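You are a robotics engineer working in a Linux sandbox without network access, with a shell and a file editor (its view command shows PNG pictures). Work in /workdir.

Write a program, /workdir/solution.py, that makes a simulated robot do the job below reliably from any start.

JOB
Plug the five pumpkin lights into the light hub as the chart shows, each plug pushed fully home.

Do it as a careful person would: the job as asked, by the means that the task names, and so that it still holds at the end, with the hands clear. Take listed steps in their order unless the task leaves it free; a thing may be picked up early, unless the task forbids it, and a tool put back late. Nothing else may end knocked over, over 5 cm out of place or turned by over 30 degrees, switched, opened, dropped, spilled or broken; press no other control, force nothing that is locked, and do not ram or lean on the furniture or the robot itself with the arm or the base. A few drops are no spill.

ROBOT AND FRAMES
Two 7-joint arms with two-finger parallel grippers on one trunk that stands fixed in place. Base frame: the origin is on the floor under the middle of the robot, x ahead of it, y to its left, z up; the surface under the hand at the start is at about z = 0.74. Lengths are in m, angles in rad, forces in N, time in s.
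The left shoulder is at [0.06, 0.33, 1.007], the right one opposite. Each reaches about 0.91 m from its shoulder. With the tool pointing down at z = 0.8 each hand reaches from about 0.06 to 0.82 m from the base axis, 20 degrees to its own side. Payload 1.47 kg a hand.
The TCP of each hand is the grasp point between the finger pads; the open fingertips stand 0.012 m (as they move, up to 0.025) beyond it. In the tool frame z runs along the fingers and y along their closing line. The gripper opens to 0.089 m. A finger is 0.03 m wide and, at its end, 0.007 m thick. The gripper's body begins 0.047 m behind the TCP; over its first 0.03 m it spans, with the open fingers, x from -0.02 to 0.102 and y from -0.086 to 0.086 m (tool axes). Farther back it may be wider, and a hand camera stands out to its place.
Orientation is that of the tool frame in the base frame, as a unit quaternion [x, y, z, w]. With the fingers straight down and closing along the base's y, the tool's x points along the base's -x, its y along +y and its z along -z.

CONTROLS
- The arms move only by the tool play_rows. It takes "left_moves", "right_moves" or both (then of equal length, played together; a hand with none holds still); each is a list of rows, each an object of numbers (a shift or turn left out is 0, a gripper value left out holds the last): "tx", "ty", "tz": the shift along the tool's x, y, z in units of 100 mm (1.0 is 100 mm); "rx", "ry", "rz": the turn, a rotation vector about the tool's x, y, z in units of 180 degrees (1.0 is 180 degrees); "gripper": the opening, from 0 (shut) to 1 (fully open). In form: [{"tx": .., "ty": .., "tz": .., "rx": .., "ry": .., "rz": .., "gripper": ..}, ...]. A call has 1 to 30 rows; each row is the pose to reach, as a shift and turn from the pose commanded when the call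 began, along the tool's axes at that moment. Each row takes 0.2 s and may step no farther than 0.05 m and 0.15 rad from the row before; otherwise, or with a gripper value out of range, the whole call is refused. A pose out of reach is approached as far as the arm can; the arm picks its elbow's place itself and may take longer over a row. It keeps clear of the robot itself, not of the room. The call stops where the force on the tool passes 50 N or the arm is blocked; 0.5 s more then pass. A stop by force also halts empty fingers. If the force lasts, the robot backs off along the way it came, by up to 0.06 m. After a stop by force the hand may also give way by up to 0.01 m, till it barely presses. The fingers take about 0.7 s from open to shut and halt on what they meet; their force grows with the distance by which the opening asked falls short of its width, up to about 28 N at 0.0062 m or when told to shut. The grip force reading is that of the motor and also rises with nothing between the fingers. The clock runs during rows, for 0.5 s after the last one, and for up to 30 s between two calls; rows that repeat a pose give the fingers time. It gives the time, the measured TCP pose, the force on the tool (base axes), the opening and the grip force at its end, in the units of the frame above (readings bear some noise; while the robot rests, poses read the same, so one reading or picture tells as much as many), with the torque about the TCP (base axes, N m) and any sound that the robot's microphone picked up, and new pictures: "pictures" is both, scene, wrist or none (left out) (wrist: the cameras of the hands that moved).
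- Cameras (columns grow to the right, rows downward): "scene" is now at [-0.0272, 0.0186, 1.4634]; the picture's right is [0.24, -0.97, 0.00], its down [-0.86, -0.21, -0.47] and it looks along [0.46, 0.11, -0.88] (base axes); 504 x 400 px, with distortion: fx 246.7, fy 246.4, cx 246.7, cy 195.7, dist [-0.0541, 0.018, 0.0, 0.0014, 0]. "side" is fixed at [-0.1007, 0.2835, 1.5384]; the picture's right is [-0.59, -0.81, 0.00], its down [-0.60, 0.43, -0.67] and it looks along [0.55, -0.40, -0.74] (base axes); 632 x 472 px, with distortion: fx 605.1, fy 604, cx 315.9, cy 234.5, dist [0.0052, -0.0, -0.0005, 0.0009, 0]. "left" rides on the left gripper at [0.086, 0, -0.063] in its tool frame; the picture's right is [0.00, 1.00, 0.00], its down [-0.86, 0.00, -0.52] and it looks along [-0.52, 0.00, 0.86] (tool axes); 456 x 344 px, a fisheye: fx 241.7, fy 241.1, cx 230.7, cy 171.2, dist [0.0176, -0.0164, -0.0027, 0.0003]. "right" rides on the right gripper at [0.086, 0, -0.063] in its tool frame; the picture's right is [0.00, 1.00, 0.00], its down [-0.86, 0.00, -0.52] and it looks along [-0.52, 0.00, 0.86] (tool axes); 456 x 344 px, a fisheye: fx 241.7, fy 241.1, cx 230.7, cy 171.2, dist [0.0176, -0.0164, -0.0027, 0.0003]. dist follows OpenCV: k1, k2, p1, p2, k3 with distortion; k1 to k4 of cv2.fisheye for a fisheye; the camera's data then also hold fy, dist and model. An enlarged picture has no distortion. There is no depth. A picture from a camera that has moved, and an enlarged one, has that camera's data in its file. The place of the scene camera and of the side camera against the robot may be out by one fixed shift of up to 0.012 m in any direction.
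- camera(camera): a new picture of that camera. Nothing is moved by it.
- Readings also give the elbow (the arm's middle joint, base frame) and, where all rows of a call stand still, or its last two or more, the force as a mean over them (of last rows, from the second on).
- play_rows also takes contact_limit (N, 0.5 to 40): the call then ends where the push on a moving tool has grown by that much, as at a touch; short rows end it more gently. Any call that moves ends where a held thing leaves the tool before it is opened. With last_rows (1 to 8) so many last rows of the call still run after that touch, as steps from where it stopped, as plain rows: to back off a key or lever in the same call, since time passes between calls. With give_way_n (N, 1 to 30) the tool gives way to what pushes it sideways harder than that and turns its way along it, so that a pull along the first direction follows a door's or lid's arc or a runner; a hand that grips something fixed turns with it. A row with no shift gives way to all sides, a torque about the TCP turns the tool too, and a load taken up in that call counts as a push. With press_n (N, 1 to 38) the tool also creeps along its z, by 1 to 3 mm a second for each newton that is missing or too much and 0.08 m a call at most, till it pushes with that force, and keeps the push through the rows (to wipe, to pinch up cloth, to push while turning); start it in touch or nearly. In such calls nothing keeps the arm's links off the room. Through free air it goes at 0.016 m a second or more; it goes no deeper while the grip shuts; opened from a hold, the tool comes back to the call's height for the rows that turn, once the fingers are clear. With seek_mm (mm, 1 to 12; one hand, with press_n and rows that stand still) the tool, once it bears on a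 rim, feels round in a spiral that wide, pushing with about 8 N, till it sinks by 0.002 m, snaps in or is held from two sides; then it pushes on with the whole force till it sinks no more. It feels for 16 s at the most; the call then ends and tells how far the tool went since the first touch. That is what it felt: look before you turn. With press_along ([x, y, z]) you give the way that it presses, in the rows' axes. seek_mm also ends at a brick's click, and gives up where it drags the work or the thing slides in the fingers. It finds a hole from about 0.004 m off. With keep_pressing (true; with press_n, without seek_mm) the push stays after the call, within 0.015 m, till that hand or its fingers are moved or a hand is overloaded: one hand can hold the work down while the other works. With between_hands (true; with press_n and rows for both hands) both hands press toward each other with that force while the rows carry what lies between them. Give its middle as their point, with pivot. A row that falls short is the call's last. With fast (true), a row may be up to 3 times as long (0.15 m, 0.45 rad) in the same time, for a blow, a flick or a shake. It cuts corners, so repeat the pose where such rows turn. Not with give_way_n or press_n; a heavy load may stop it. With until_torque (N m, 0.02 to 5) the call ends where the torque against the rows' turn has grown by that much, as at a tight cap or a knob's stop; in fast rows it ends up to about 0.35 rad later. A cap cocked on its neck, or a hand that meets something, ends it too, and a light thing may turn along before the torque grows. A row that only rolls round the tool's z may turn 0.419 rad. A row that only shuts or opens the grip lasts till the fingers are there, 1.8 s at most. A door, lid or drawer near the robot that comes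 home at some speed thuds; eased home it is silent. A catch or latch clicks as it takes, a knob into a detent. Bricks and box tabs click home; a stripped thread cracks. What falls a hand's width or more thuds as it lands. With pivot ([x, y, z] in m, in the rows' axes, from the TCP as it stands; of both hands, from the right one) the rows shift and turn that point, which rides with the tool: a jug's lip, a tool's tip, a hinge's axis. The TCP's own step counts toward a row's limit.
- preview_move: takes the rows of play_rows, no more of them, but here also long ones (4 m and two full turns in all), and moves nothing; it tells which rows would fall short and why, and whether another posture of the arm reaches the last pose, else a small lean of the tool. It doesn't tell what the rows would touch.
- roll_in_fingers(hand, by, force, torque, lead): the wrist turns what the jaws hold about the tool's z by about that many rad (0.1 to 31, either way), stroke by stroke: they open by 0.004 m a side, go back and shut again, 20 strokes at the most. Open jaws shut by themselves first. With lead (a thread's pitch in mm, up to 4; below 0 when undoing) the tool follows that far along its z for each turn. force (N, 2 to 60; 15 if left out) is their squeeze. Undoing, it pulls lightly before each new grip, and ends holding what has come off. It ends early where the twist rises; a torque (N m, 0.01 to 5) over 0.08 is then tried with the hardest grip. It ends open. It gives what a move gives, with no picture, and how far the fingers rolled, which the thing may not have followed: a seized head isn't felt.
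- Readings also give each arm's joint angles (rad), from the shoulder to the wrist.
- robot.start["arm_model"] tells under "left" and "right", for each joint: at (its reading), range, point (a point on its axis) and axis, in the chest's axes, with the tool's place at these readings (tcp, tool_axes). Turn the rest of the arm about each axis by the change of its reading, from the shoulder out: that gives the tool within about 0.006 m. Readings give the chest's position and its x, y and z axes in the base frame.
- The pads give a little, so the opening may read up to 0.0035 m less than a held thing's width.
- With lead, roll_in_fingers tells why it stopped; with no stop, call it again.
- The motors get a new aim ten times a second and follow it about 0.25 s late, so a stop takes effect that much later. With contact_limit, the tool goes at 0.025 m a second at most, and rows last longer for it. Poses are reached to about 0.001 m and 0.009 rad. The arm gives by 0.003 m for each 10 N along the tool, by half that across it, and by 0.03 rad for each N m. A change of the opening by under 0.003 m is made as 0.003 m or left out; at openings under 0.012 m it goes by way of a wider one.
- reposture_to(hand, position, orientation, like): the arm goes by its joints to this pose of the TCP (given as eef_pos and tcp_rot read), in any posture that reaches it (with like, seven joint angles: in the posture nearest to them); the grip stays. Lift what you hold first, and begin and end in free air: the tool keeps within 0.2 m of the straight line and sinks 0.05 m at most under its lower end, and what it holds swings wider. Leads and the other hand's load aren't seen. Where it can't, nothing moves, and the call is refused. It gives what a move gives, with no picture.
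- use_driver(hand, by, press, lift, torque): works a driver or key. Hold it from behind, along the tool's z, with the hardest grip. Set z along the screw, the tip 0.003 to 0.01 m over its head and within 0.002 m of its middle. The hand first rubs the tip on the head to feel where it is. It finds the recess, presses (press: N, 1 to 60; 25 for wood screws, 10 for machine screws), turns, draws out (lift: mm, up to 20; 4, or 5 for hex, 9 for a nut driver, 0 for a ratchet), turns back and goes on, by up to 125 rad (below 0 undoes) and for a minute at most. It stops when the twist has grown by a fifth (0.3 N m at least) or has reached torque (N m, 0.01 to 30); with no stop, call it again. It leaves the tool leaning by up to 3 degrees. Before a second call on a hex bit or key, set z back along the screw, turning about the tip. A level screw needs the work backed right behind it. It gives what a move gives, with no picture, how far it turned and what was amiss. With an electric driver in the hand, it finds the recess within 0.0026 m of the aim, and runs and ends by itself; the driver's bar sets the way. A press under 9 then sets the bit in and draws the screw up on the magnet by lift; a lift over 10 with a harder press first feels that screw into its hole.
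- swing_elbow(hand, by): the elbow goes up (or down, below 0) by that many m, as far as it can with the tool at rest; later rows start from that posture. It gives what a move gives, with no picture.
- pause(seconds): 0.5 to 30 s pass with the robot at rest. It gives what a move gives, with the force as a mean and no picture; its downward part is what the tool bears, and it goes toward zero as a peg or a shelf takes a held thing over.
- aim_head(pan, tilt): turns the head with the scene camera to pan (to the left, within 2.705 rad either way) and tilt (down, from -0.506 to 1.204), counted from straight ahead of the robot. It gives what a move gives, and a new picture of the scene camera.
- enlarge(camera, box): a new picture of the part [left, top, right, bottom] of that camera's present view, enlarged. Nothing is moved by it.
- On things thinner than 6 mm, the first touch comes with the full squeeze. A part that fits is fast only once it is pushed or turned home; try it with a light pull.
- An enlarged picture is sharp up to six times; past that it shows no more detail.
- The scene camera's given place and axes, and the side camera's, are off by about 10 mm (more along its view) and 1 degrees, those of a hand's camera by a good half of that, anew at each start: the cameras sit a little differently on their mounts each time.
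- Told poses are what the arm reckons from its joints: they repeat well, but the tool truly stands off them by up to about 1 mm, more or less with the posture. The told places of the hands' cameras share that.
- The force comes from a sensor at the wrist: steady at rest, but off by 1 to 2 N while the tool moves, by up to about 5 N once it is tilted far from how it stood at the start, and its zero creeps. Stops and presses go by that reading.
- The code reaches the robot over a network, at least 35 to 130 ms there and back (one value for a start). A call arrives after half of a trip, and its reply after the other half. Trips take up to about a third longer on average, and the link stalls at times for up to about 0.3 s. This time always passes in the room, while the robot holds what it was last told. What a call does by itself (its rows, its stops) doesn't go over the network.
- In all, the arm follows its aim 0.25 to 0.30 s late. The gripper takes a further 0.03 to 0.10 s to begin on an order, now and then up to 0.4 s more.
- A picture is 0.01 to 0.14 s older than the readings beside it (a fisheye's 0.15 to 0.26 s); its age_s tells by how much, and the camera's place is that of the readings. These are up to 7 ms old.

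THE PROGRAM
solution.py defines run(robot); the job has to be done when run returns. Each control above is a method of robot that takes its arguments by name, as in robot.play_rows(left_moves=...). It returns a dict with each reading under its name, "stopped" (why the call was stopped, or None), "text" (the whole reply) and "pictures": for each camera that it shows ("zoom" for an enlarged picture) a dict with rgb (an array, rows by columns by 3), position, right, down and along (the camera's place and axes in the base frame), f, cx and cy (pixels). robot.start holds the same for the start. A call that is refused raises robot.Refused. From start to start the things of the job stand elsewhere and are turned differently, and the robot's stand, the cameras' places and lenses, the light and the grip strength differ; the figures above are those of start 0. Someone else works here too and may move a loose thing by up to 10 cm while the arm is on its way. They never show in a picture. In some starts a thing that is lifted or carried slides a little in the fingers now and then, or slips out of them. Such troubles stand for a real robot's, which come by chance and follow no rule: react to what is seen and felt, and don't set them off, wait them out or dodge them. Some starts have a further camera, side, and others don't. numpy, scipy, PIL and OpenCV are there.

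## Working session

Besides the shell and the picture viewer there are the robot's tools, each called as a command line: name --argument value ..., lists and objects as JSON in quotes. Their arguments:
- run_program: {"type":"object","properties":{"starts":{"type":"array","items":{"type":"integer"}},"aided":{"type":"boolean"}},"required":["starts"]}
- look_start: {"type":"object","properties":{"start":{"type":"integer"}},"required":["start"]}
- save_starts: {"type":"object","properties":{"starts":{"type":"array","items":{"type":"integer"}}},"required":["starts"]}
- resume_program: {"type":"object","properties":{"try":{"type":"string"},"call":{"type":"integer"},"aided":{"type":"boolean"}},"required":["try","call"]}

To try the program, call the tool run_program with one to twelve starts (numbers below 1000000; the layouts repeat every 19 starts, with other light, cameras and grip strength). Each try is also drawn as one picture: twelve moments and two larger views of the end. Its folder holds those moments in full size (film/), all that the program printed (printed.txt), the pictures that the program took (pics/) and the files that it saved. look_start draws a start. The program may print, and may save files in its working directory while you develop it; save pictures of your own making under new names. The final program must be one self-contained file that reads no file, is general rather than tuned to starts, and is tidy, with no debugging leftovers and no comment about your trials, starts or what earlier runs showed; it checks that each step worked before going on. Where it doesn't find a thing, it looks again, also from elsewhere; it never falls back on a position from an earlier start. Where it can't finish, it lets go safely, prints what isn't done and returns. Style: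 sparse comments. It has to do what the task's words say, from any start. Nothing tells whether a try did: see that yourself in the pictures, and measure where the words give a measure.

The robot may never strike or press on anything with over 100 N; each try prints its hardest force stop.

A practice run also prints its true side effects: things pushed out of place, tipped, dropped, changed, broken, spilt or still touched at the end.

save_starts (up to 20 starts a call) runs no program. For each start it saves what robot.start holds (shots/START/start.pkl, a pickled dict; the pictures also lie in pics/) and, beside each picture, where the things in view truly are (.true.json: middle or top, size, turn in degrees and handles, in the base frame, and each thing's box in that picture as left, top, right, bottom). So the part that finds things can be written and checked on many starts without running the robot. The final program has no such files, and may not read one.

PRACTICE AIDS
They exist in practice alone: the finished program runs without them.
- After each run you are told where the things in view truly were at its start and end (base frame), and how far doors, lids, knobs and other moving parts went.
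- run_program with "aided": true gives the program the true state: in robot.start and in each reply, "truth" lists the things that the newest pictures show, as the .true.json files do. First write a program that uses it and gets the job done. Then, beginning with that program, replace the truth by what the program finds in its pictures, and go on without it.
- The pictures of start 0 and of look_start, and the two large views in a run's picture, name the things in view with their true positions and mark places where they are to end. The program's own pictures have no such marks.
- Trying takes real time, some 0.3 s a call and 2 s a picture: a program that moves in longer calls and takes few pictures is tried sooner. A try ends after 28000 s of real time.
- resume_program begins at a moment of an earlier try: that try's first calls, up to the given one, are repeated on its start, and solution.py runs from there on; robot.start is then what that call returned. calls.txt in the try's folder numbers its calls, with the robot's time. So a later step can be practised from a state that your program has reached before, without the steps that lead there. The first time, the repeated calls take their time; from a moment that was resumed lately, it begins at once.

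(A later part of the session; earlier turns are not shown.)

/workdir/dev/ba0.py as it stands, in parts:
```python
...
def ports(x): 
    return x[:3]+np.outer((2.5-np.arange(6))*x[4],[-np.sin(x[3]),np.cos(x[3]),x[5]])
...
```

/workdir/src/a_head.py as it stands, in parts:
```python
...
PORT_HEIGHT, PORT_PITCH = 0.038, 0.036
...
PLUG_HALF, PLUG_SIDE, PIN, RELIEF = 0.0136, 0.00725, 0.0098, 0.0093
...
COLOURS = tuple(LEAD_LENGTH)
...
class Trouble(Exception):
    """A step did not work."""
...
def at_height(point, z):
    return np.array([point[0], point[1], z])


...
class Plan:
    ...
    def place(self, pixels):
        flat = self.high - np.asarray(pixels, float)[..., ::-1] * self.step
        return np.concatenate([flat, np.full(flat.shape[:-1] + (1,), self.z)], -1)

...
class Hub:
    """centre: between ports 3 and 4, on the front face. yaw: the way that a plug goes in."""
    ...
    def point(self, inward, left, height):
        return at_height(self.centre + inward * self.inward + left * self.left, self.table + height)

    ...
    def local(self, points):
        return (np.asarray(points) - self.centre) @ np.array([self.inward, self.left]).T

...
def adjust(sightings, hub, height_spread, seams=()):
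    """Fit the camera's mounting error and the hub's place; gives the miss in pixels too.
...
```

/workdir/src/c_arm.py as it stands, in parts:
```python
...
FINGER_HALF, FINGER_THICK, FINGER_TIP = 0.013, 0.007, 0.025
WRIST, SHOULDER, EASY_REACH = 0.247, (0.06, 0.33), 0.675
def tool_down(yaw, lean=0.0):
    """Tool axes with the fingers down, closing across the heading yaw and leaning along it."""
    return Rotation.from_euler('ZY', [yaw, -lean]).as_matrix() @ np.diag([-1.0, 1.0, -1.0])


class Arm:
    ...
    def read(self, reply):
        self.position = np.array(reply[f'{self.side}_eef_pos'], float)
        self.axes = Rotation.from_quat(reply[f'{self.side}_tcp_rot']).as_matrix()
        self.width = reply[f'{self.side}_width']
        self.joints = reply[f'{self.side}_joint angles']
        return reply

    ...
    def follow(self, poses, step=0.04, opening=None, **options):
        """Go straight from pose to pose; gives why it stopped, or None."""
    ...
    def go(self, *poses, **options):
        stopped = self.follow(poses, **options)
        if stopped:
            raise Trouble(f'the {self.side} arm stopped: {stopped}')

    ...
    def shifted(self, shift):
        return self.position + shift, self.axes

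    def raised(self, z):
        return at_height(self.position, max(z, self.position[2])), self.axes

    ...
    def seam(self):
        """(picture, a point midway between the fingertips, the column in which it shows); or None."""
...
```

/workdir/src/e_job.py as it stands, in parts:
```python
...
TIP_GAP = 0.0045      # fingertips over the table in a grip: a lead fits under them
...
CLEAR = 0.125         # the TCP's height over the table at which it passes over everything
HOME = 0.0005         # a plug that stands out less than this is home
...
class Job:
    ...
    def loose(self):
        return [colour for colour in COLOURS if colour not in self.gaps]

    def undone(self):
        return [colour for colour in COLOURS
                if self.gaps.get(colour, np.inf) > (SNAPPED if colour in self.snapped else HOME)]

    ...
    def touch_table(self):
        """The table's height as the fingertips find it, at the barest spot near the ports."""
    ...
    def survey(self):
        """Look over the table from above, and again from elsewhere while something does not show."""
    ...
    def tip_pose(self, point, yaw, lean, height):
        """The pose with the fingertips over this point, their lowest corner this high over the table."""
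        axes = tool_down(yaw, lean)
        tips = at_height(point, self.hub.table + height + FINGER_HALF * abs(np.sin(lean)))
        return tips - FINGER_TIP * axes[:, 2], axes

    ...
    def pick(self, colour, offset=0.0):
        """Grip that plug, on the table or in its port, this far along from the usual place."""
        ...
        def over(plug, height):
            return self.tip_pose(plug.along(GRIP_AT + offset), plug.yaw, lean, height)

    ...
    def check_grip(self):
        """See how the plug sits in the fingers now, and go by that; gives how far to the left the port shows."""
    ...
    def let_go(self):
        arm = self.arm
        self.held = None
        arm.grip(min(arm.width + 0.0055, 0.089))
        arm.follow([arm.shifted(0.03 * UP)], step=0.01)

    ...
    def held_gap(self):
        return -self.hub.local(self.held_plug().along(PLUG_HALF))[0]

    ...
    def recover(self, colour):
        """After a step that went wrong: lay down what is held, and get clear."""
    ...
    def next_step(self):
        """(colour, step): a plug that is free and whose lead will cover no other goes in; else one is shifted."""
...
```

```bash
cd /workdir && cat src/c_arm.py src/d_plan.py
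```

```text
# ---------------------------------------------------------------- the arm

FINGER_HALF, FINGER_THICK, FINGER_TIP = 0.013, 0.007, 0.025
WRIST, SHOULDER, EASY_REACH = 0.247, (0.06, 0.33), 0.675


def tool_down(yaw, lean=0.0):
    """Tool axes with the fingers down, closing across the heading yaw and leaning along it."""
    return Rotation.from_euler('ZY', [yaw, -lean]).as_matrix() @ np.diag([-1.0, 1.0, -1.0])


class Arm:
    def __init__(self, robot, side):
        self.robot, self.side, self.mount = robot, side, np.zeros(6)
        self.shoulder = np.array(SHOULDER) * [1, 1 if side == 'left' else -1]
        self.read(robot.start)
        self.lens = robot.start['pictures'][side]
        self.lens_place = (self.lens['position'] - self.position) @ self.axes
        self.lens_axes = np.array([self.lens[name] for name in ('right', 'down', 'along')]) @ self.axes

    def read(self, reply):
        self.position = np.array(reply[f'{self.side}_eef_pos'], float)
        self.axes = Rotation.from_quat(reply[f'{self.side}_tcp_rot']).as_matrix()
        self.width = reply[f'{self.side}_width']
        self.joints = reply[f'{self.side}_joint angles']
        return reply

    def play(self, rows, **options):
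        return self.read(self.robot.play_rows(**{f'{self.side}_moves': rows}, **options))

    def row(self, position, axes):
        shift = (position - self.position) @ self.axes * 10
        turn = Rotation.from_matrix(self.axes.T @ axes).as_rotvec() / np.pi
        return dict(zip(('tx', 'ty', 'tz', 'rx', 'ry', 'rz'), np.r_[shift, turn].tolist()))

    def follow(self, poses, step=0.04, opening=None, **options):
        """Go straight from pose to pose; gives why it stopped, or None."""
        way = [(self.position, self.axes)]
        for position, axes in poses:
            start, start_axes = way[-1]
            turn = Rotation.from_matrix(start_axes.T @ axes).as_rotvec()
            count = int(max(np.linalg.norm(position - start) / step, np.linalg.norm(turn) / 0.12)) + 1
            way += [(start + share * (position - start), start_axes @ Rotation.from_rotvec(share * turn).as_matrix())
                    for share in np.arange(1, count + 1) / count]
        grip = {} if opening is None else {'gripper': opening / 0.089}
        for first in range(1, len(way), 29):
            rows = [{**self.row(*pose), **grip} for pose in way[first:first + 29]]
            stopped = self.play(rows + rows[-1:], **options)['stopped']
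            if stopped:
                return stopped
            if np.linalg.norm(self.position - way[first:first + 29][-1][0]) > 0.008:
                return 'the pose is out of reach'
        return None

    def go(self, *poses, **options):
        stopped = self.follow(poses, **options)
        if stopped:
            raise Trouble(f'the {self.side} arm stopped: {stopped}')

    def press(self, shift, force):
        """Push straight on till the tool bears with this force, then ease off; gives whether a snap was heard."""
        start, shares = self.position, np.linspace(0, 1, int(np.linalg.norm(shift) / 0.001) + 1)[1:]
        reply = self.play([self.row(start + share * shift, self.axes) for share in shares], contact_limit=force)
        if not reply['stopped']:
            left = max((start + shift - self.position) @ shift / (shift @ shift), 0)
            self.play([self.row(self.position - left * shift, self.axes)] * 2)
        return 'snap' in reply['text']

    def shifted(self, shift):
        return self.position + shift, self.axes

    def raised(self, z):
        return at_height(self.position, max(z, self.position[2])), self.axes

    def grip(self, opening):
        self.play([{'gripper': opening / 0.089}] * 2)

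    def bearing(self, point):
        """How far this point lies inward of straight ahead of the shoulder."""
        ahead, aside = point[:2] - self.shoulder
        return float(np.arctan2(aside, ahead) * -np.sign(self.shoulder[1]))

    def straighten(self):
        """Bring the elbow back over the line from shoulder to hand, should it have wandered."""
        if abs(self.joints[2]) > 0.45:
            bearing = self.bearing(self.position)
            self.read(self.robot.reposture_to(
                hand=self.side, position=self.position.tolist(),
                orientation=Rotation.from_matrix(self.axes).as_quat().tolist(),
                like=[bearing, 0.4, 0.0, self.joints[3], 0.0, self.joints[5], bearing - np.pi]))

    def lean(self, point):
        """The lean of the tool that keeps this point within easy reach."""
        ahead, aside = point[:2] - self.shoulder
        too_far = ahead - np.sqrt(max(EASY_REACH**2 - aside**2, 0))
        return float(np.arcsin(np.clip(too_far / WRIST, 0, 0.4)))

    def fingers(self, margin):
        """Convex solids round the fingers and their links."""
        inner, tip = self.width / 2, FINGER_TIP if self.width < 0.06 else 0.015
        parts = [cuboid((-half - margin, half + margin), (inner - margin, inner + thick + margin), (back, end + margin))
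                 for half, thick, back, end in ((FINGER_HALF, FINGER_THICK, -0.03, tip),
                                                (FINGER_HALF, 0.013, -0.03, tip - 0.017),
                                                (FINGER_HALF, 0.045, -0.045, tip - 0.04))]
        return [self.position + (part * [1, side, 1]) @ self.axes.T for part in parts for side in (-1, 1)]

    def look(self, points, margin=0.003):
        """An enlarged picture of these points from the hand's camera."""
        self.read(self.robot.pause(seconds=0.5))
        axes = dict(zip(('right', 'down', 'along'), self.lens_axes @ self.axes.T))
        whole = View({**self.lens, **axes, 'position': self.position + self.axes @ self.lens_place}, self.mount)
        picture = self.robot.enlarge(camera=self.side, box=whole.box(points))['pictures']['zoom']
        return View(picture, self.mount, self.fingers(margin))

    def seam(self):
        """(picture, a point midway between the fingertips, the column in which it shows); or None."""
        across, half = np.arange(-0.025, 0.025, 0.0001), self.width / 2 + FINGER_THICK
        grid = self.position + cuboid([FINGER_HALF], across, np.linspace(0.019, 0.023, 5)) @ self.axes.T
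        view = self.look(grid)
        profile = np.median(sample(np.log(view.grey() + 6), view.project(grid)).reshape(len(across), -1), axis=1)
        rise = ndimage.gaussian_filter1d(profile, 3, order=1)
        edges = rise[None] - rise[:, None]
        edges[np.abs(across[None] - across[:, None] - 2 * half) > 0.002] = 0
        first, last = np.unravel_index(edges.argmax(), edges.shape)
        if min(-rise[first], rise[last]) < 0.015:
            return None
        point = self.position + self.axes @ [FINGER_HALF, 0, 0.021]
        return view.picture, point, view.project(point + self.axes[:, 1] * (across[first] + across[last]) / 2)[0]


def park(arms):
    """Both hands go up and out to the sides, out of the head's view."""
    goals = [np.array([0.3, 0.52 * np.sign(arm.shoulder[1]), 1.08]) for arm in arms]
    for arm, goal in zip(arms, goals):
        arm.go(arm.raised(1.0), (goal, tool_down(0)))


# ---------------------------------------------------------------- where leads will lie

NOSE = 0.005          # a held plug's body stands out this far in front of the fingers
GRIP_AT = PLUG_HALF - NOSE - FINGER_HALF


def grip_line(plug):
    """Points on the plug's axis, over the length that the fingers take."""
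    return np.array([plug.along(GRIP_AT + step)[:2] for step in np.linspace(-1, 1, 5) * FINGER_HALF])


def nearest(points, others):
    return float(np.linalg.norm(np.reshape(points, (-1, 1, 2)) - others, axis=-1).min())


def future_lead(hub, port, plug, pumpkin, length):
    """How a lead will hang once its plug is in: a U from the port to the pumpkin, drawn round as it is pulled."""
    start, end = hub.local(hub.ports[port]) - [0.037, 0], hub.local(pumpkin) - [PUMPKIN_RADIUS, 0]
    side, span = np.sign(end[1] - start[1]), abs(end[1] - start[1])
    pulled = (hub.local(plug.centre)[1] - start[1]) * side
    bend = min(np.clip(0.05 + 1.3 * pulled, 0.05, 0.13), span / 2)
    turn = np.linspace(0, np.pi / 2, 25)[:, None]
    for depth in np.arange(min(start[0], end[0]) - 0.02, -0.35, -0.005):
        first, last = (point + [depth - point[0], 0] * np.sin(turn) + [0, way * bend] * (1 - np.cos(turn))
                       for point, way in ((start, side), (end, -side)))
        path = np.vstack([np.linspace(start + [0.037, 0], start, 6), first, np.linspace(first[-1], last[-1], 40), last[::-1]])
        if path_length(path[5:]) > length:
            break
    return hub.centre[:2] + path @ np.array([hub.inward, hub.left])[:, :2]


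def relaid_lead(plug, spot):
    """How a lead will lie behind its plug, once that has been moved to the spot."""
    behind = np.linspace(0.02, 0.17, 20)
    share = np.clip((behind - 0.03) / 0.12, 0, 1)[:, None]
    share = share**2 * (3 - 2 * share)
    old, new = (np.array([each.along(-step)[:2] for step in behind]) for each in (plug, spot))
    return new + share * (old - new)


def threat(lead, plug):
    """0 to 1: how likely that lead is to be in the way of a grip on this plug."""
    return float(np.clip((0.031 - nearest(lead, grip_line(plug))) / 0.013, 0, 1))


class Clutter:
    """What lies or hangs over the table, as seen in a survey."""

    def __init__(self, plan, hidden):
        self.plan = plan
        self.taken = hidden | ~plan.seen | (plan.darkness(0.05) > 0.48)

    def room(self, points):
        return sample(ndimage.distance_transform_edt(~self.taken) * self.plan.step, self.plan.pixel(points))

    def without(self, plug):
        """The same, as a picture, with this plug and the start of its lead taken out."""
        return (self.taken & ~self.plan.outline(plug.solids() + [plug.lead(0.075, 0.003)], 0.0025)).astype(np.float32)

    def at_grip(self, picture, plug, offset=0.0):
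        """The share taken of the patch where the fingers come down."""
        patch = cuboid(GRIP_AT + offset + np.linspace(-0.017, 0.017, 18), np.linspace(-0.019, 0.019, 20), [0])
        return float(sample(picture, self.plan.pixel(plug.centre + patch @ plug.axes.T)).mean())
```

```bash
cd /workdir && cat src/e_job.py; cat dev/debug_tail.py
```

```text
# ---------------------------------------------------------------- the job

TIP_GAP = 0.0045      # fingertips over the table in a grip: a lead fits under them
OPEN = 0.022
CARRY = 0.065
CLEAR = 0.125         # the TCP's height over the table at which it passes over everything
HOME = 0.0005         # a plug that stands out less than this is home
SNAPPED = 0.0015      # or less than this, if it was heard to snap in


class Job:
    def __init__(self, robot):
        self.robot = robot
        self.arms = [Arm(robot, 'left'), Arm(robot, 'right')]
        self.arm = self.hub = self.chart = self.clutter = self.held = None
        self.pumpkins, self.plugs, self.missing = {}, {}, set()
        self.gaps, self.snapped = {}, set()
        self.relaid = dict.fromkeys(COLOURS, 0)

    def loose(self):
        return [colour for colour in COLOURS if colour not in self.gaps]

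    def undone(self):
        return [colour for colour in COLOURS
                if self.gaps.get(colour, np.inf) > (SNAPPED if colour in self.snapped else HOME)]

    # ------------------------------------------------------------ looking

    def find_hub_and_chart(self):
        for pan, tilt in ((0.0, 0.92), (0.2, 0.85), (-0.2, 1.0)):
            whole = View(self.robot.aim_head(pan=pan, tilt=tilt)['pictures']['scene'])

            def look(points):
                return View(self.robot.enlarge(camera='scene', box=whole.box(points))['pictures']['zoom'])

            views = []
            for y in (-0.13, 0.13, -0.39, 0.39):
                if self.hub is None:
                    views.append(look(cuboid((0.42, 0.82), (y - 0.15, y + 0.15), [TABLE + PORT_HEIGHT])))
                    self.hub = find_hub(views)
            for half in (0.34, 0.45) if self.hub else ():
                view = look(self.hub.area((0.1, 0.36), (-half, half), (0.0, 0.26)))
                self.chart = read_chart(view, np.linalg.norm(self.hub.point(0.2, 0, 0.1) - view.origin))
                if self.chart:
                    return
        raise Trouble('the chart could not be read' if self.hub else 'the hub was not found')

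    def rise(self, inward=-0.19, left=0.0):
        hub, arm = self.hub, self.arm
        arm.go(arm.raised(hub.table + CLEAR))
        arm.go((hub.point(inward, left, 0.385), tool_down(hub.yaw)), opening=0.089)
        arm.straighten()

    def calibrate(self):
        """Place the hub and the hand's camera exactly, from several views of the ports."""
        arm, sightings = self.arm, []
        self.rise()
        stands = ((-0.09, 0, 0.23, 0, 0.15), (-0.07, 0, 0.125, 0, 0.2), (-0.1, -0.07, 0.13, 0.45, 0.3),
                  (-0.13, 0, 0.115, 0, 0.5), (-0.1, 0.07, 0.13, -0.45, 0.3), (-0.17, 0, 0.2, 0, 0.45))
        for inward, left, height, yaw, lean in stands:
            arm.follow([(self.hub.point(inward, left, height), tool_down(self.hub.yaw + yaw, lean))], opening=0.089)
            pad = 0.012 if sightings else 0.04
            view = arm.look(self.hub.area((-pad, pad), (-0.09 - pad, 0, 0.09 + pad), [PORT_HEIGHT]))
            seen = self.hub if sightings else find_hub([view])
            if seen is None:
                continue
            ports, pixels = match_ports(view, seen, 0.014)
            if len(ports) >= 3:
                sightings.append((view.picture, ports, pixels))
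                arm.mount, self.hub, miss = adjust(sightings, seen, 0.004)
        if len(sightings) < 4 or miss > 1.5:
            raise Trouble('the ports were not seen well enough')
        return sightings

    def touch_table(self):
        """The table's height as the fingertips find it, at the barest spot near the ports."""
        hub, arm = self.hub, self.arm
        spots = hub.area(np.arange(-0.14, -0.035, 0.01), np.arange(-0.12, 0.121, 0.01), [PLUG_SIDE])
        spot = spots[np.argmax(np.minimum(self.clutter.room(spots), 0.035)
                               - 0.03 * np.linalg.norm(hub.local(spots) + [0.05, 0], axis=1))]
        lean = arm.lean(spot)
        arm.go(self.tip_pose(spot, hub.yaw, lean, 0.1), self.tip_pose(spot, hub.yaw, lean, 0.012), opening=0.015)
        if not arm.follow([self.tip_pose(spot, hub.yaw, lean, -0.008)], step=0.001, contact_limit=3):
            raise Trouble('the fingers did not meet the table')
        return (arm.position + arm.axes @ [0, 0, FINGER_TIP])[2] - FINGER_HALF * abs(arm.axes[2, 0])

    def survey(self):
        """Look over the table from above, and again from elsewhere while something does not show."""
        hub, arm = self.hub, self.arm
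        for inward, left in ((-0.19, 0.0), (-0.13, 0.09), (-0.13, -0.09)):
            self.rise(inward, left)
            views = [arm.look(hub.area((-0.2, 0.03), (-0.17, 0.17)))]
            views += [arm.look(hub.area((-0.31, 0.15), (0.12 * side, 0.36 * side))) for side in (-1, 1)]
            self.pumpkins.update(find_pumpkins(views, hub))
            if len(self.pumpkins) == len(COLOURS):
                self.find_loose_plugs(views)
                if not self.missing:
                    return
        if not self.plugs:
            raise Trouble('the pumpkins and their plugs were not all found')

    def find_loose_plugs(self, views):
        hub, loose = self.hub, self.loose()
        low, high = hub.centre - [0.38, 0.56, 0], hub.centre + [0.12, 0.56, 0]
        plan = Plan(views, hub.table + PLUG_SIDE, low, high)
        solids = [pumpkin_solid(centre, hub.table) for centre in self.pumpkins.values()]
        placed = [solid for colour, gap in self.gaps.items() for solid in self.home(colour, gap).solids()]
        hidden = plan.outline(solids + placed + [hub.solid()], 0.002) | (hub.local(plan.points)[..., 0] > 0.09)
        self.clutter = Clutter(plan, hidden)
        found = [plug for _, plug in find_plugs(plan, hidden)]

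        self.missing = set(loose)
        for colour in self.missing & set(self.plugs):
            for plug in found:
                if apart(plug.centre, self.plugs[colour].centre) < 0.01:
                    self.plugs[colour] = plug
                    self.missing.remove(colour)
                    found.remove(plug)
                    break
        if not 0 < len(self.missing) <= len(found):
            return
        found = found[:len(self.missing)]
        if len(found) == 1:
            self.plugs[self.missing.pop()] = found[0]
            return
        plan = Plan(views, hub.table + 0.003, low, high)
        pumpkins = {colour: self.pumpkins[colour] for colour in loose if colour in self.missing}
        hidden = plan.outline(solids + [plug.solids()[0] for plug in found], 0.001)
        hidden |= ~plan.seen & (cv2.dilate(plan.seen.astype(np.uint8), disc(40)) > 0)
        ranked = pairings(trace_leads(plan, hidden, found, pumpkins), found, pumpkins, self.plugs)
        if ranked:
            self.plugs.update({colour: found[index] for colour, index in ranked[0][1].items()})
            self.missing.clear()

    def inspect_ports(self):
        """Measure how far each plug in the hub stands out; one that is not there counts as loose again."""
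        hub, arm = self.hub, self.arm
        arm.go(arm.raised(hub.table + CLEAR))
        arm.go((hub.point(-0.05, 0, 0.16), tool_down(hub.yaw, 0.12)), opening=0.089)
        view = arm.look(hub.area((-0.045, 0.0), (-0.103, 0, 0.103), [PORT_HEIGHT]))
        shift = hub_as_seen(view, hub).centre - hub.centre
        for colour in list(self.gaps):
            home = self.home(colour).centre + shift
            fits = [fit_plug(view, lambda x: Plug(home - (gap + x[0]) * hub.inward + x[1] * hub.left, hub.yaw),
                             (0.004, 0.001)) for gap in (0.0, 0.006)]
            plug, share = max(fits, key=lambda fit: fit[1])
            self.gaps[colour] = float((home - plug.centre) @ hub.inward)
            if share < 0.45 or self.gaps[colour] > PIN:
                del self.gaps[colour]

    # ------------------------------------------------------------ poses

    def home(self, colour, gap=0.0):
        """That colour's plug in its port, or this gap short of it."""
        return Plug(self.hub.ports[self.chart[colour]] - self.hub.inward * (PLUG_HALF + gap), self.hub.yaw)

    def tip_pose(self, point, yaw, lean, height):
        """The pose with the fingertips over this point, their lowest corner this high over the table."""
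        axes = tool_down(yaw, lean)
        tips = at_height(point, self.hub.table + height + FINGER_HALF * abs(np.sin(lean)))
        return tips - FINGER_TIP * axes[:, 2], axes

    def holding_pose(self, plug):
        """The pose that puts the held plug there."""
        centre, lean = self.held
        axes = tool_down(plug.yaw, lean)
        return plug.centre - axes @ centre, axes

    def held_plug(self):
        centre, lean = self.held
        angles = Rotation.from_matrix(self.arm.axes @ tool_down(0, lean).T).as_euler('ZYX')
        return Plug(self.arm.position + self.arm.axes @ centre, *angles)

    # ------------------------------------------------------------ handling

    def pick(self, colour, offset=0.0):
        """Grip that plug, on the table or in its port, this far along from the usual place."""
        arm, in_port = self.arm, colour in self.gaps
        seen = self.home(colour, self.gaps[colour]) if in_port else self.plugs[colour]
        base = PORT_HEIGHT - PLUG_SIDE if in_port else 0.0
        lean = max(arm.lean(seen.centre), arm.lean(self.home(colour).centre))

        def over(plug, height):
            return self.tip_pose(plug.along(GRIP_AT + offset), plug.yaw, lean, height)

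        arm.go(over(seen, 0.14), opening=OPEN)
        arm.straighten()
        arm.go(over(seen, 0.08))
        view = arm.look(seen.centre + cuboid((-0.035, 0.035), (-0.035, 0.035), [0]))
        plug, share = fit_plug(view, lambda x: Plug(seen.centre + x[:3], seen.yaw + x[3], x[4]),
                               (0.005, 0.005, 0.0004, 0.15, 0.01))
        if share < 0.4:
            raise Trouble(f'the {colour} plug is not where it was')
        arm.follow([over(plug, base + TIP_GAP)], step=0.005, contact_limit=5)
        if arm.position[2] > over(plug, base + TIP_GAP + 0.004)[0][2]:
            raise Trouble(f'something is in the way of the {colour} plug')
        arm.grip(0)
        centre = (plug.centre - arm.position) @ arm.axes
        if not (0.0125 < arm.width < 0.017 or offset and arm.width > 0.003):
            raise Trouble(f'the fingers did not close on the {colour} plug')
        self.held = (centre * [1, 0, 1], float(np.arcsin(arm.axes[:, 2] @ heading(plug.yaw))))

    def check_grip(self):
        """See how the plug sits in the fingers now, and go by that; gives how far to the left the port shows."""
        arm, before = self.arm, self.held_plug()
        view = arm.look(before.centre + cuboid((-0.035, 0.036), (-0.015, 0.015), (-0.008, 0.012)), margin=0.0012)
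        fits = []
        for slide, drop, dip in itertools.product((0, -0.005, 0.005), (0, 0.004), (0, -0.2, 0.2)):
            start = before.along(slide) - drop * UP
            fits.append(fit_plug(view, lambda x: Plug(start + arm.axes @ x[:3], before.yaw, before.pitch + dip + x[3],
                                                      before.roll), (0.003, 0.001, 0.002, 0.06)))
            if fits[-1][1] > 0.9:
                break
        plug, share = max(fits, key=lambda fit: fit[1])
        centre, lean = (plug.centre - arm.position) @ arm.axes, self.held[1] + plug.pitch - before.pitch
        if share < 0.5 or arm.width < 0.0125:
            raise Trouble('the plug is not in the fingers as it should be')
        self.held = (centre, lean)
        if centre[0] > GRIP_AT + NOSE - 0.0015 or not -0.1 < lean < 0.45:
            raise Trouble('the plug has slid too far in the fingers')
        return self.hub.local(hub_as_seen(view, self.hub).centre)[1]

    def carry(self, goal, height):
        """Take the held plug up to that height, across, and down to the goal."""
        way = []
        for plug in (self.held_plug(), goal):
            back = min(0.0, -0.045 - self.hub.local(plug.centre)[0]) * self.hub.inward
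            way.append(Plug(at_height(plug.centre + back, self.hub.table + height), plug.yaw))
        self.arm.go(*map(self.holding_pose, way + [goal]), step=0.015)

    def let_go(self):
        arm = self.arm
        self.held = None
        arm.grip(min(arm.width + 0.0055, 0.089))
        arm.follow([arm.shifted(0.03 * UP)], step=0.01)

    def relay(self, colour, spot, offset):
        """Shift a plug to the spot, low over the table, so that a lead above it stays behind."""
        self.relaid[colour] += 1
        self.pick(colour, offset)
        self.carry(Plug(spot.centre + 0.001 * UP, spot.yaw), PLUG_SIDE + 0.006)
        self.plugs[colour] = spot
        self.let_go()

    def held_gap(self):
        return -self.hub.local(self.held_plug().along(PLUG_HALF))[0]

    def insert(self, colour, left, up):
        """Try the held plug in its port, aiming this far to the left and up; gives whether it went home."""
        hub, arm = self.hub, self.arm
        aside = (self.check_grip() + left) * hub.left + up * UP
        for gap in (PIN + 0.005, PIN + 0.002):
            arm.go(self.holding_pose(Plug(self.home(colour, gap).centre + aside, hub.yaw)), step=0.002)
        snapped = arm.press(0.018 * hub.inward, 9)
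        if self.held_gap() > PIN - 0.001:
            return False
        for force in (28, 38):
            snapped |= arm.press(0.029 * hub.inward, force)
            if snapped:
                self.snapped.add(colour)
                return True
        return self.held_gap() < 0

    def draw_back(self):
        self.arm.go(self.arm.shifted((self.held_gap() - PIN - 0.008) * self.hub.inward), step=0.003)

    def plug_in(self, colour):
        """Plug in a loose plug, or one that is only part way in."""
        self.pick(colour)
        self.snapped.discard(colour)
        if self.gaps.pop(colour, None) is None:
            self.carry(self.home(colour, PIN + 0.008), CARRY)
        else:
            self.draw_back()
        for left, up in ((0, 0), (0, 1), (0, -1), (1, 0), (-1, 0)):
            if self.insert(colour, 0.0012 * left, 0.0012 * up):
                break
            self.draw_back()
        else:
            raise Trouble(f'the {colour} plug did not go into its port')
        self.gaps[colour] = PIN / 2
        self.let_go()
        self.inspect_ports()

    def shift_pumpkin(self, colour, spot):
        hub, arm, start = self.hub, self.arm, self.pumpkins[colour]
        axes = tool_down(hub.yaw, arm.lean(start))
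        arm.go((at_height(start, hub.table + CLEAR), axes), opening=0.089)
        arm.go((at_height(start, hub.table + 0.04), axes), step=0.005, contact_limit=4)
        arm.grip(2 * PUMPKIN_RADIUS - 0.005)
        arm.go(arm.shifted(at_height(spot - start, 0.001)), step=0.005, contact_limit=8)
        arm.grip(0.089)
        arm.go(arm.raised(hub.table + CLEAR), step=0.02)

    def recover(self, colour):
        """After a step that went wrong: lay down what is held, and get clear."""
        if self.held and self.arm.width > 0.003:
            try:
                self.arm.go(self.arm.shifted(-0.008 * self.hub.inward), step=0.004)
                spot = self.plugs[colour]
                self.carry(Plug(spot.centre + 0.012 * UP, spot.yaw), CARRY)
                self.arm.follow([self.arm.shifted(-0.012 * UP)], step=0.003, contact_limit=3)
            except Trouble as trouble:
                print(trouble)
        self.let_go()

    # ------------------------------------------------------------ choosing

    def pumpkin_in_the_way(self):
        """(colour, the nearest place where it would not be) of a pumpkin that blocks a port or a plug, or None."""
        hub = self.hub
        lines = [np.vstack([grip_line(self.home(colour, gap)) for gap in (0, PIN + 0.008)]) for colour in self.loose()]
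        lines += [grip_line(self.plugs[colour]) for colour in self.loose() if colour not in self.missing]
        lines = np.vstack(lines)
        for colour, centre in self.pumpkins.items():
            if nearest(centre[:2], lines) < PUMPKIN_RADIUS + 0.015:
                others = [other[:2] for other in self.pumpkins.values() if other is not centre]
                for distance in np.arange(0.004, 0.13, 0.002):
                    for spot in (centre + distance * heading(way) for way in np.radians(np.arange(0, 360, 10))):
                        inward, left = hub.local(spot)
                        if (nearest(spot[:2], lines) > PUMPKIN_RADIUS + 0.019 and nearest(spot[:2], others) > 0.078
                                and np.hypot(min(inward, 0), max(abs(left) - HUB_HALF, 0)) > PUMPKIN_RADIUS + 0.008):
                            return colour, spot
        return None

    def best_spot(self, colour, leads):
        """(cost, spot): where near by this plug would be clear of the other leads, now and later."""
        hub, plug = self.hub, self.plugs[colour]
        picture = self.clutter.without(plug)
        others = [self.plugs[other] for other in leads if other != colour]
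        pumpkins = np.array([centre[:2] for centre in self.pumpkins.values()])
        inward, left = hub.local(plug.centre)
        best = (np.inf, None)
        for centre in hub.area(np.arange(-0.17, -0.04, 0.01), left + np.arange(-0.09, 0.091, 0.006), [PLUG_SIDE]):
            spot = Plug(centre, hub.yaw)
            way = np.linspace(plug.centre, centre, 8)[2:, :2]
            if (nearest(grip_line(spot), pumpkins) < PUMPKIN_RADIUS + 0.027
                    or nearest(way, pumpkins) < PUMPKIN_RADIUS + 0.023
                    or any(nearest(way, grip_line(other)) < 0.03 for other in others)
                    or apart(centre, self.pumpkins[colour]) > LEAD_LENGTH[colour] - 0.07):
                continue
            cost = (sum(threat(lead, spot) for other, lead in leads.items() if other != colour)
                    + sum(threat(relaid_lead(plug, spot), other) for other in others)
                    + 10 * self.clutter.at_grip(picture, spot) + 5 * apart(centre, plug.centre))
            if cost < best[0]:
                best = (cost, spot)
        return best

    def next_step(self):
        """(colour, step): a plug that is free and whose lead will cover no other goes in; else one is shifted."""
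        for colour in set(self.undone()) - set(self.loose()):
            return colour, lambda: self.plug_in(colour)
        blocking = self.pumpkin_in_the_way()
        if blocking:
            return blocking[0], lambda: self.shift_pumpkin(*blocking)
        plugs = {colour: self.plugs[colour] for colour in self.loose() if colour not in self.missing}
        if not plugs:
            raise Trouble('no plug was found for: ' + ', '.join(self.missing))
        leads = {colour: future_lead(self.hub, self.chart[colour], plug, self.pumpkins[colour], LEAD_LENGTH[colour])
                 for colour, plug in plugs.items()}
        harm = {colour: {other: threat(leads[colour], plugs[other]) for other in plugs if other != colour}
                for colour in plugs}
        cover, offsets = {}, {}
        for colour, plug in plugs.items():
            picture = self.clutter.without(plug)
            shares = {offset: self.clutter.at_grip(picture, plug, offset) for offset in (0.0, 0.012, -0.012, -0.022)}
            cover[colour] = min(shares[0.0] / 0.03, 1.0)
            offsets[colour] = min(shares, key=lambda offset: shares[offset] + 1.5 * abs(offset))
        cost = {colour: sum(harm[colour].values()) + cover[colour] for colour in plugs}
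        first = min(cost, key=cost.get)
        best, step = cost[first], (first, lambda: self.plug_in(first))
        for colour in plugs if best > 0.25 else ():
            price, spot = self.best_spot(colour, leads)
            after = min(cost[other] - harm[other].get(colour, cover[colour]) for other in plugs)
            if self.relaid[colour] < 2 and spot and after + 0.5 * price < best:
                best = after + 0.5 * price
                step = (colour, functools.partial(self.relay, colour, spot, offsets[colour]))
        return step

    def do(self):
        park(self.arms)
        self.find_hub_and_chart()
        ports = self.hub.ports[list(self.chart.values())]
        self.arm = min(self.arms, key=lambda arm: max(apart(arm.shoulder, port) for port in ports))
        sightings = self.calibrate()
        self.survey()
        felt = Hub(at_height(self.hub.centre, self.touch_table() + PORT_HEIGHT), self.hub.yaw)
        self.arm.mount, self.hub, _ = adjust(sightings, felt, 0.00005)
        self.arm.go(self.arm.raised(self.hub.table + CLEAR))
        for _ in range(14):
            colour, step = self.next_step()
            try:
                step()
            except (Trouble, self.robot.Refused) as trouble:
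                print(trouble)
                self.recover(colour)
            if not self.undone():
                return
            self.survey()

    def finish(self):
        if self.arm:
            if self.held:
                self.let_go()
            park([self.arm])


def run(robot):
    job = Job(robot)
    try:
        job.do()
    except (Trouble, robot.Refused) as trouble:
        print(trouble)
    job.finish()
    print('Not plugged in: ' + ', '.join(job.undone()) if job.undone() else 'All five plugs are home.')


# ---- development only
import pickle as _pk, time as _time
_LOG = open('log.txt', 'w')
_T = {}
def _log(*a):
    print(*a, file=_LOG, flush=True)
def _mm(v): return np.round(np.array(v, float) * 1000, 1).tolist()
def _pl(p): return f'{_mm(p.centre)} {np.degrees([p.yaw, p.pitch, p.roll]).round(1).tolist()}'
class _Robot:
    def __init__(s, r): s._r = r; s.n = 0; s.start = r.start; s.Refused = r.Refused
    def __getattr__(s, name):
        f = getattr(s._r, name)
        def g(**k):
            s.n += 1
            rep = f(**k)
            for t in rep.get('truth', []): _T[t['name']] = t
            if name == 'play_rows':
                h = 'left' if 'left_moves' in k else 'right'
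                o = {a: (np.round(b, 2).tolist() if a == 'press_along' else b) for a, b in k.items() if 'moves' not in a}
                extra = [l for l in rep['text'].split('\n') if 'heard' in l or 'since the first' in l or 'short' in l]
                e = Rotation.from_matrix(Rotation.from_quat(rep[h + '_tcp_rot']).as_matrix() @ np.diag([-1., 1, -1])).as_euler('ZYX', degrees=True)
                _log(f"  #{s.n} t{rep['time_s']} {h[0]} n{len(k[h+'_moves'])} {o or ''} {_mm(rep[h+'_eef_pos'])} {e.round(1).tolist()} F{rep[h+'_ft_force']} w{rep[h+'_width']} g{rep[h+'_grip_force']} j{np.round(rep[h+'_joint angles'],1)[[0,1,2,6]].tolist()}", *[x for x in extra if 'heard' in x], (rep['stopped'] or '')[:90].replace('the force on the tool changed by as much as was asked','TOUCH').replace('stopped in ','').split(';')[0], *[x[:150] for x in extra if 'heard' not in x])
            else:
                _log(f'  #{s.n} {name} {str(k)[:60]}')
            return rep
        return g
_SAVED = []
def _wrap(owner, name, show=None):
    f = owner[name] if isinstance(owner, dict) else getattr(owner, name)
    def g(*a, **k):
        _log(f'>{name}', *[x for x in a if isinstance(x, (str, float, int))])
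        t = _time.process_time()
        try: r = f(*a, **k)
        except Exception as e:
            _log(f'!{name}', repr(e)); raise
        if show: _log(f'<{name}', f'{_time.process_time()-t:.1f}s', show(r, *a))
        return r
    if isinstance(owner, dict): owner[name] = g
    else: setattr(owner, name, g)
def _state(r, j, *a):
    s = '\n'.join(f"    {c} {_pl(p)} true {_T.get(c+' pumpkin plug', {}).get('centre')} {_T.get(c+' pumpkin plug', {}).get('yaw')}" for c, p in j.plugs.items() if c not in j.gaps)
    _pk.dump(dict(hub=(j.hub.centre, j.hub.yaw), mount=j.arm.mount, chart=j.chart, pumpkins=j.pumpkins, gaps=dict(j.gaps), missing=set(j.missing), plugs={c: (p.centre, p.yaw) for c, p in j.plugs.items()}, truth=dict(_T), n=j.robot.n), open(f'state{j.robot.n:03d}.pkl', 'wb'))
    return '\n' + s + '\n    ' + ' '.join(f"{c[0]}{_mm(p[:2])}{_mm(p[:2]-np.array(_T[c+' pumpkin light']['centre'][:2])) if c+' pumpkin light' in _T else ''}" for c, p in j.pumpkins.items())
_look = Arm.look
def _look2(s, *a, **k):
    v = _look(s, *a, **k)
    _pk.dump(dict(picture={q: w for q, w in v.picture.items() if q != 'rgb'}, mount=s.mount, screens=v.screens, position=s.position, axes=s.axes, width=s.width, truth=dict(_T)), open(f'view{s.robot.n:03d}.pkl', 'wb'))
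    return v
Arm.look = _look2
_G = globals()
_wrap(_G, 'adjust', lambda r, *a: f'n{[len(x[1]) for x in a[0]]} {_mm(r[0][:3])} {np.degrees(r[0][3:]).round(2).tolist()} hub {_mm(r[1].centre)} {np.degrees(r[1].yaw):.2f} miss {r[2]:.2f}')
_wrap(_G, 'fit_plug', lambda r, v, make, sp, *a: f'{_pl(r[0])} from {_pl(make(np.zeros(len(sp))))} share {r[1]:.2f}')
_wrap(_G, 'find_plugs', lambda r, *a: [round(s, 2) for s, _ in r])
_wrap(_G, 'pairings', lambda r, *a: [round(s) for s, _ in r[:3]])
for _n in dir(Job):
    if _n in ('survey',): _wrap(Job, _n, _state)
    elif _n == 'inspect_ports': _wrap(Job, _n, lambda r, j: {c: (round(g*1000,1), _T.get(c+' pumpkin plug', {}).get('centre')) for c, g in j.gaps.items()})
    elif _n == 'best_spot': _wrap(Job, _n, lambda r, j, *a: (round(r[0],2), r[1] and _mm(j.hub.local(r[1].centre))))
    elif _n == 'check_grip': _wrap(Job, _n, lambda r, j: (_mm(j.held[0]), round(float(np.degrees(j.held[1])),1), _mm(r)))
    elif _n == 'pick': _wrap(Job, _n, lambda r, j, *a: (_mm(j.held[0]), round(float(np.degrees(j.held[1])),1)))
    elif not _n.startswith('_') and 'pose' not in _n and _n not in ('home', 'held_plug', 'do', 'calibrate', 'loose', 'undone', 'next_step', 'carry', 'let_go', 'rise', 'held_gap', 'find_loose_plugs') and callable(getattr(Job, _n)): _wrap(Job, _n, lambda r, *a: r)
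_run = run
def run(robot):
    _run(_Robot(robot))
```

```bash
cd /workdir && cp -r src dev/src_v2 && python3 - <<'EOF'
import re
def sub(path, old, new, count=1):
    s = open(path).read()
    assert s.count(old) >= 1, (path, old)
    assert count != 1 or s.count(old) == 1, (path, old, s.count(old))
    open(path, 'w').write(s.replace(old, new))

A, C, D, E = 'src/a_head.py', 'src/c_arm.py', 'src/d_plan.py', 'src/e_job.py'
sub(A, """        return (np.asarray(points) - self.centre) @ np.array([self.inward, self.left]).T""",
       """        return (np.asarray(points)[..., :2] - self.centre[:2]) @ np.array([self.inward[:2], self.left[:2]]).T""")
sub(C, """        self.shoulder = np.array(SHOULDER) * [1, 1 if side == 'left' else -1]
""", """        self.outward = 1 if side == 'left' else -1
        self.shoulder = np.array(SHOULDER) * [1, self.outward]
""")
sub(C, "np.arctan2(aside, ahead) * -np.sign(self.shoulder[1]))", "np.arctan2(aside, ahead) * -self.outward)")
sub(C, """def park(arms):
    \"\"\"Both hands go up and out to the sides, out of the head's view.\"\"\"
    goals = [np.array([0.3, 0.52 * np.sign(arm.shoulder[1]), 1.08]) for arm in arms]
    for arm, goal in zip(arms, goals):
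        arm.go(arm.raised(1.0), (goal, tool_down(0)))
""", "")
s = open(C).read().rstrip('\n') + '''

    def park(self):
        """Go up and out to the side, clear of the work and of the head's view."""
        self.follow([self.raised(1.0), (np.array([0.3, 0.52 * self.outward, 1.08]), tool_down(0))])
'''
open(C, 'w').write(s)

sub(D, '''class Clutter:''', '''def snag(hub, lead, plug, port, pumpkin):
    """How far that lead would be dragged aside, were this plug lifted from inside its U and taken to the port."""
    path = hub.local(lead)
    low, high = path[:, 1].min(), path[:, 1].max()
    (inward, left), port, pumpkin = hub.local([plug.centre, hub.ports[port], pumpkin])
    inside = low < left < high and inward > path[np.abs(path[:, 1] - left).argmin(), 0]
    if not inside or low < port[1] < high or low < pumpkin[1] < high:
        return 0.0
    return float(abs(port[1] - path[0, 1]))


class Clutter:''')

sub(E, """        self.relaid = dict.fromkeys(COLOURS, 0)
""", """        self.relaid, self.awkward = dict.fromkeys(COLOURS, 0), set()
""")
sub(E, """SNAPPED = 0.0015      # or less than this, if it was heard to snap in
""", """SNAPPED = 0.0015      # or less than this, if it was heard to snap in
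MOST_RELAYS, MOST_STEPS = 4, 30
""")
sub(E, """        stands = ((-0.09, 0, 0.23, 0, 0.15), (-0.07, 0, 0.125, 0, 0.2), (-0.1, -0.07, 0.13, 0.45, 0.3),
                  (-0.13, 0, 0.115, 0, 0.5), (-0.1, 0.07, 0.13, -0.45, 0.3), (-0.17, 0, 0.2, 0, 0.45))
        for inward, left, height, yaw, lean in stands:
            arm.follow([(self.hub.point(inward, left, height), tool_down(self.hub.yaw + yaw, lean))], opening=0.089)
""", """        stands = ((-0.09, 0, 0.23, 0, 0.15), (-0.07, 0, 0.125, 0, 0.2), (-0.13, 0, 0.115, 0, 0.5),
                  (-0.1, -0.07, 0.13, 0.45, 0.3), (-0.1, 0.05, 0.13, 0, 0.3), (-0.17, 0, 0.2, 0, 0.45))
        for inward, aside, height, yaw, lean in stands:
            axes = tool_down(self.hub.yaw + yaw * arm.outward, lean)
            arm.follow([(self.hub.point(inward, aside * arm.outward, height), axes)], opening=0.089)
""")
sub(E, '''        """The table's height as the fingertips find it, at the barest spot near the ports."""''',
       '''        """The table's height as the fingertips find it, at its barest spot, and a sighting of their seam."""''')
sub(E, """        if not arm.follow([self.tip_pose(spot, hub.yaw, lean, -0.008)], step=0.001, contact_limit=3):
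            raise Trouble('the fingers did not meet the table')
        return (arm.position + arm.axes @ [0, 0, FINGER_TIP])[2] - FINGER_HALF * abs(arm.axes[2, 0])
""", """        seam = arm.seam()
        if not arm.follow([self.tip_pose(spot, hub.yaw, lean, -0.008)], step=0.001, contact_limit=3):
            raise Trouble('the fingers did not meet the table')
        return (arm.position + arm.axes @ [0, 0, FINGER_TIP])[2] - FINGER_HALF * abs(arm.axes[2, 0]), seam
""")
sub(E, """        felt = Hub(at_height(self.hub.centre, self.touch_table() + PORT_HEIGHT), self.hub.yaw)
        self.arm.mount, self.hub, _ = adjust(sightings, felt, 0.00005)
        self.arm.go(self.arm.raised(self.hub.table + CLEAR))
        for _ in range(14):
            colour, step = self.next_step()
            try:
                step()
            except (Trouble, self.robot.Refused) as trouble:
                print(trouble)
                self.recover(colour)
            if not self.undone():
                return
            self.survey()
""", """        table, seam = self.touch_table()
        felt = Hub(at_height(self.hub.centre, table + PORT_HEIGHT), self.hub.yaw)
        self.arm.mount, self.hub, _ = adjust(sightings, felt, 0.00005, [seam] if seam else [])
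        self.arm.go(self.arm.raised(self.hub.table + CLEAR))
        for _ in range(MOST_STEPS):
            colour, step = self.next_step()
            try:
                step()
            except (Trouble, self.robot.Refused) as trouble:
                print(trouble)
                self.recover(colour)
            if not self.undone():
                return
            self.survey()
""")
sub(E, """        park(self.arms)
""", """        for arm in self.arms:
            arm.park()
""")
sub(E, "            park([self.arm])\n", "            self.arm.park()\n")

# picking
sub(E, '''    def pick(self, colour, offset=0.0):
        """Grip that plug, on the table or in its port, this far along from the usual place."""''',
'''    def pick(self, colour, offset=0.0, fussy=False):
        """Grip that plug, on the table or in its port, this far along from the usual place.

        fussy: only if it lies flat and free.
        """''')
sub(E, """        arm.follow([over(plug, base + TIP_GAP)], step=0.005, contact_limit=5)
        if arm.position[2] > over(plug, base + TIP_GAP + 0.004)[0][2]:
            raise Trouble(f'something is in the way of the {colour} plug')
""", """        self.awkward.add(colour)
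        if fussy and share < 0.8:
            raise Trouble(f'the {colour} plug does not lie flat and free')
        touched = arm.follow([over(plug, base + TIP_GAP)], step=0.005, contact_limit=5)
        if fussy and touched or arm.position[2] > over(plug, base + TIP_GAP + 0.004)[0][2]:
            raise Trouble(f'something is in the way of the {colour} plug')
""")
sub(E, "        if share < 0.5 or arm.width < 0.0125:\n", "        if share < 0.8 or arm.width < 0.0125:\n")
sub(E, """        self.plugs[colour] = spot
        self.let_go()
""", """        self.plugs[colour] = spot
        self.awkward.discard(colour)
        self.let_go()
""")
sub(E, """        return self.held_gap() < 0

    def draw_back(self):
        self.arm.go(self.arm.shifted((self.held_gap() - PIN - 0.008) * self.hub.inward), step=0.003)
""", """        arm.go(arm.shifted(-0.002 * hub.inward))
        self.check_grip()
        return self.held_gap() < HOME

    def draw_back(self):
        self.arm.go(self.arm.shifted(min(self.held_gap() - PIN - 0.008, 0) * self.hub.inward), step=0.003)
""")
sub(E, """        self.pick(colour)
        self.snapped.discard(colour)
""", """        self.pick(colour, fussy=colour in self.loose() and self.relaid[colour] < MOST_RELAYS - 1)
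        self.snapped.discard(colour)
""")
sub(E, "((0, 0), (0, 1), (0, -1), (1, 0), (-1, 0)):", "((0, 0), (0, 1), (0, -1), (1, 0), (-1, 0), (0, 2), (0, -2)):")
sub(E, """        self.gaps[colour] = PIN / 2
        self.let_go()
""", """        self.gaps[colour] = PIN / 2
        self.awkward.discard(colour)
        self.let_go()
""")
sub(E, """                self.arm.go(self.arm.shifted(-0.008 * self.hub.inward), step=0.004)
                spot = self.plugs[colour]
""", """                self.draw_back()
                self.held = (self.held[0], float(np.clip(self.held[1], 0, 0.4)))
                spot = self.plugs[colour]
""")
EOF
grep -n "def press" -A 9 src/c_arm.py; dev/log.sh 2>&1 | head -5; cat dev/log.sh; ls runs | tail -5
```

```text
63:    def press(self, shift, force):
64-        """Push straight on till the tool bears with this force, then ease off; gives whether a snap was heard."""
65-        start, shares = self.position, np.linspace(0, 1, int(np.linalg.norm(shift) / 0.001) + 1)[1:]
66-        reply = self.play([self.row(start + share * shift, self.axes) for share in shares], contact_limit=force)
67-        if not reply['stopped']:
68-            left = max((start + shift - self.position) @ shift / (shift @ shift), 0)
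69-            self.play([self.row(self.position - left * shift, self.axes)] * 2)
70-        return 'snap' in reply['text']
71-
72-    def shifted(self, shift):
<find_plugs 0.4s [0.88, 0.86, 0.85, 0.85, 0.84]
<pairings 0.0s []
!survey IndexError('list index out of range')
#!/bin/sh
# dev/log.sh RUN [level]   level 0: steps only; 1: with moves
f=$(ls -d /workdir/runs/$1*/log.txt | head -1)
if [ "${2:-0}" = 0 ]; then grep -v "^  #\|^>adjust\|^>fit\|^>find\|^>pair\|^>best\|None$\|^<adjust\|^<fit\|^>survey\|^>check\|^>inspect\|^>pumpkin_in" $f | cut -c1-230
else grep -v "pause\|enlarge\|^>adjust\|^>fit\|^>find\|^>pair\|^>best\|None$" $f | cut -c1-250; fi
014_start16
014_start17
014_start18
014_start6
014_start7
```

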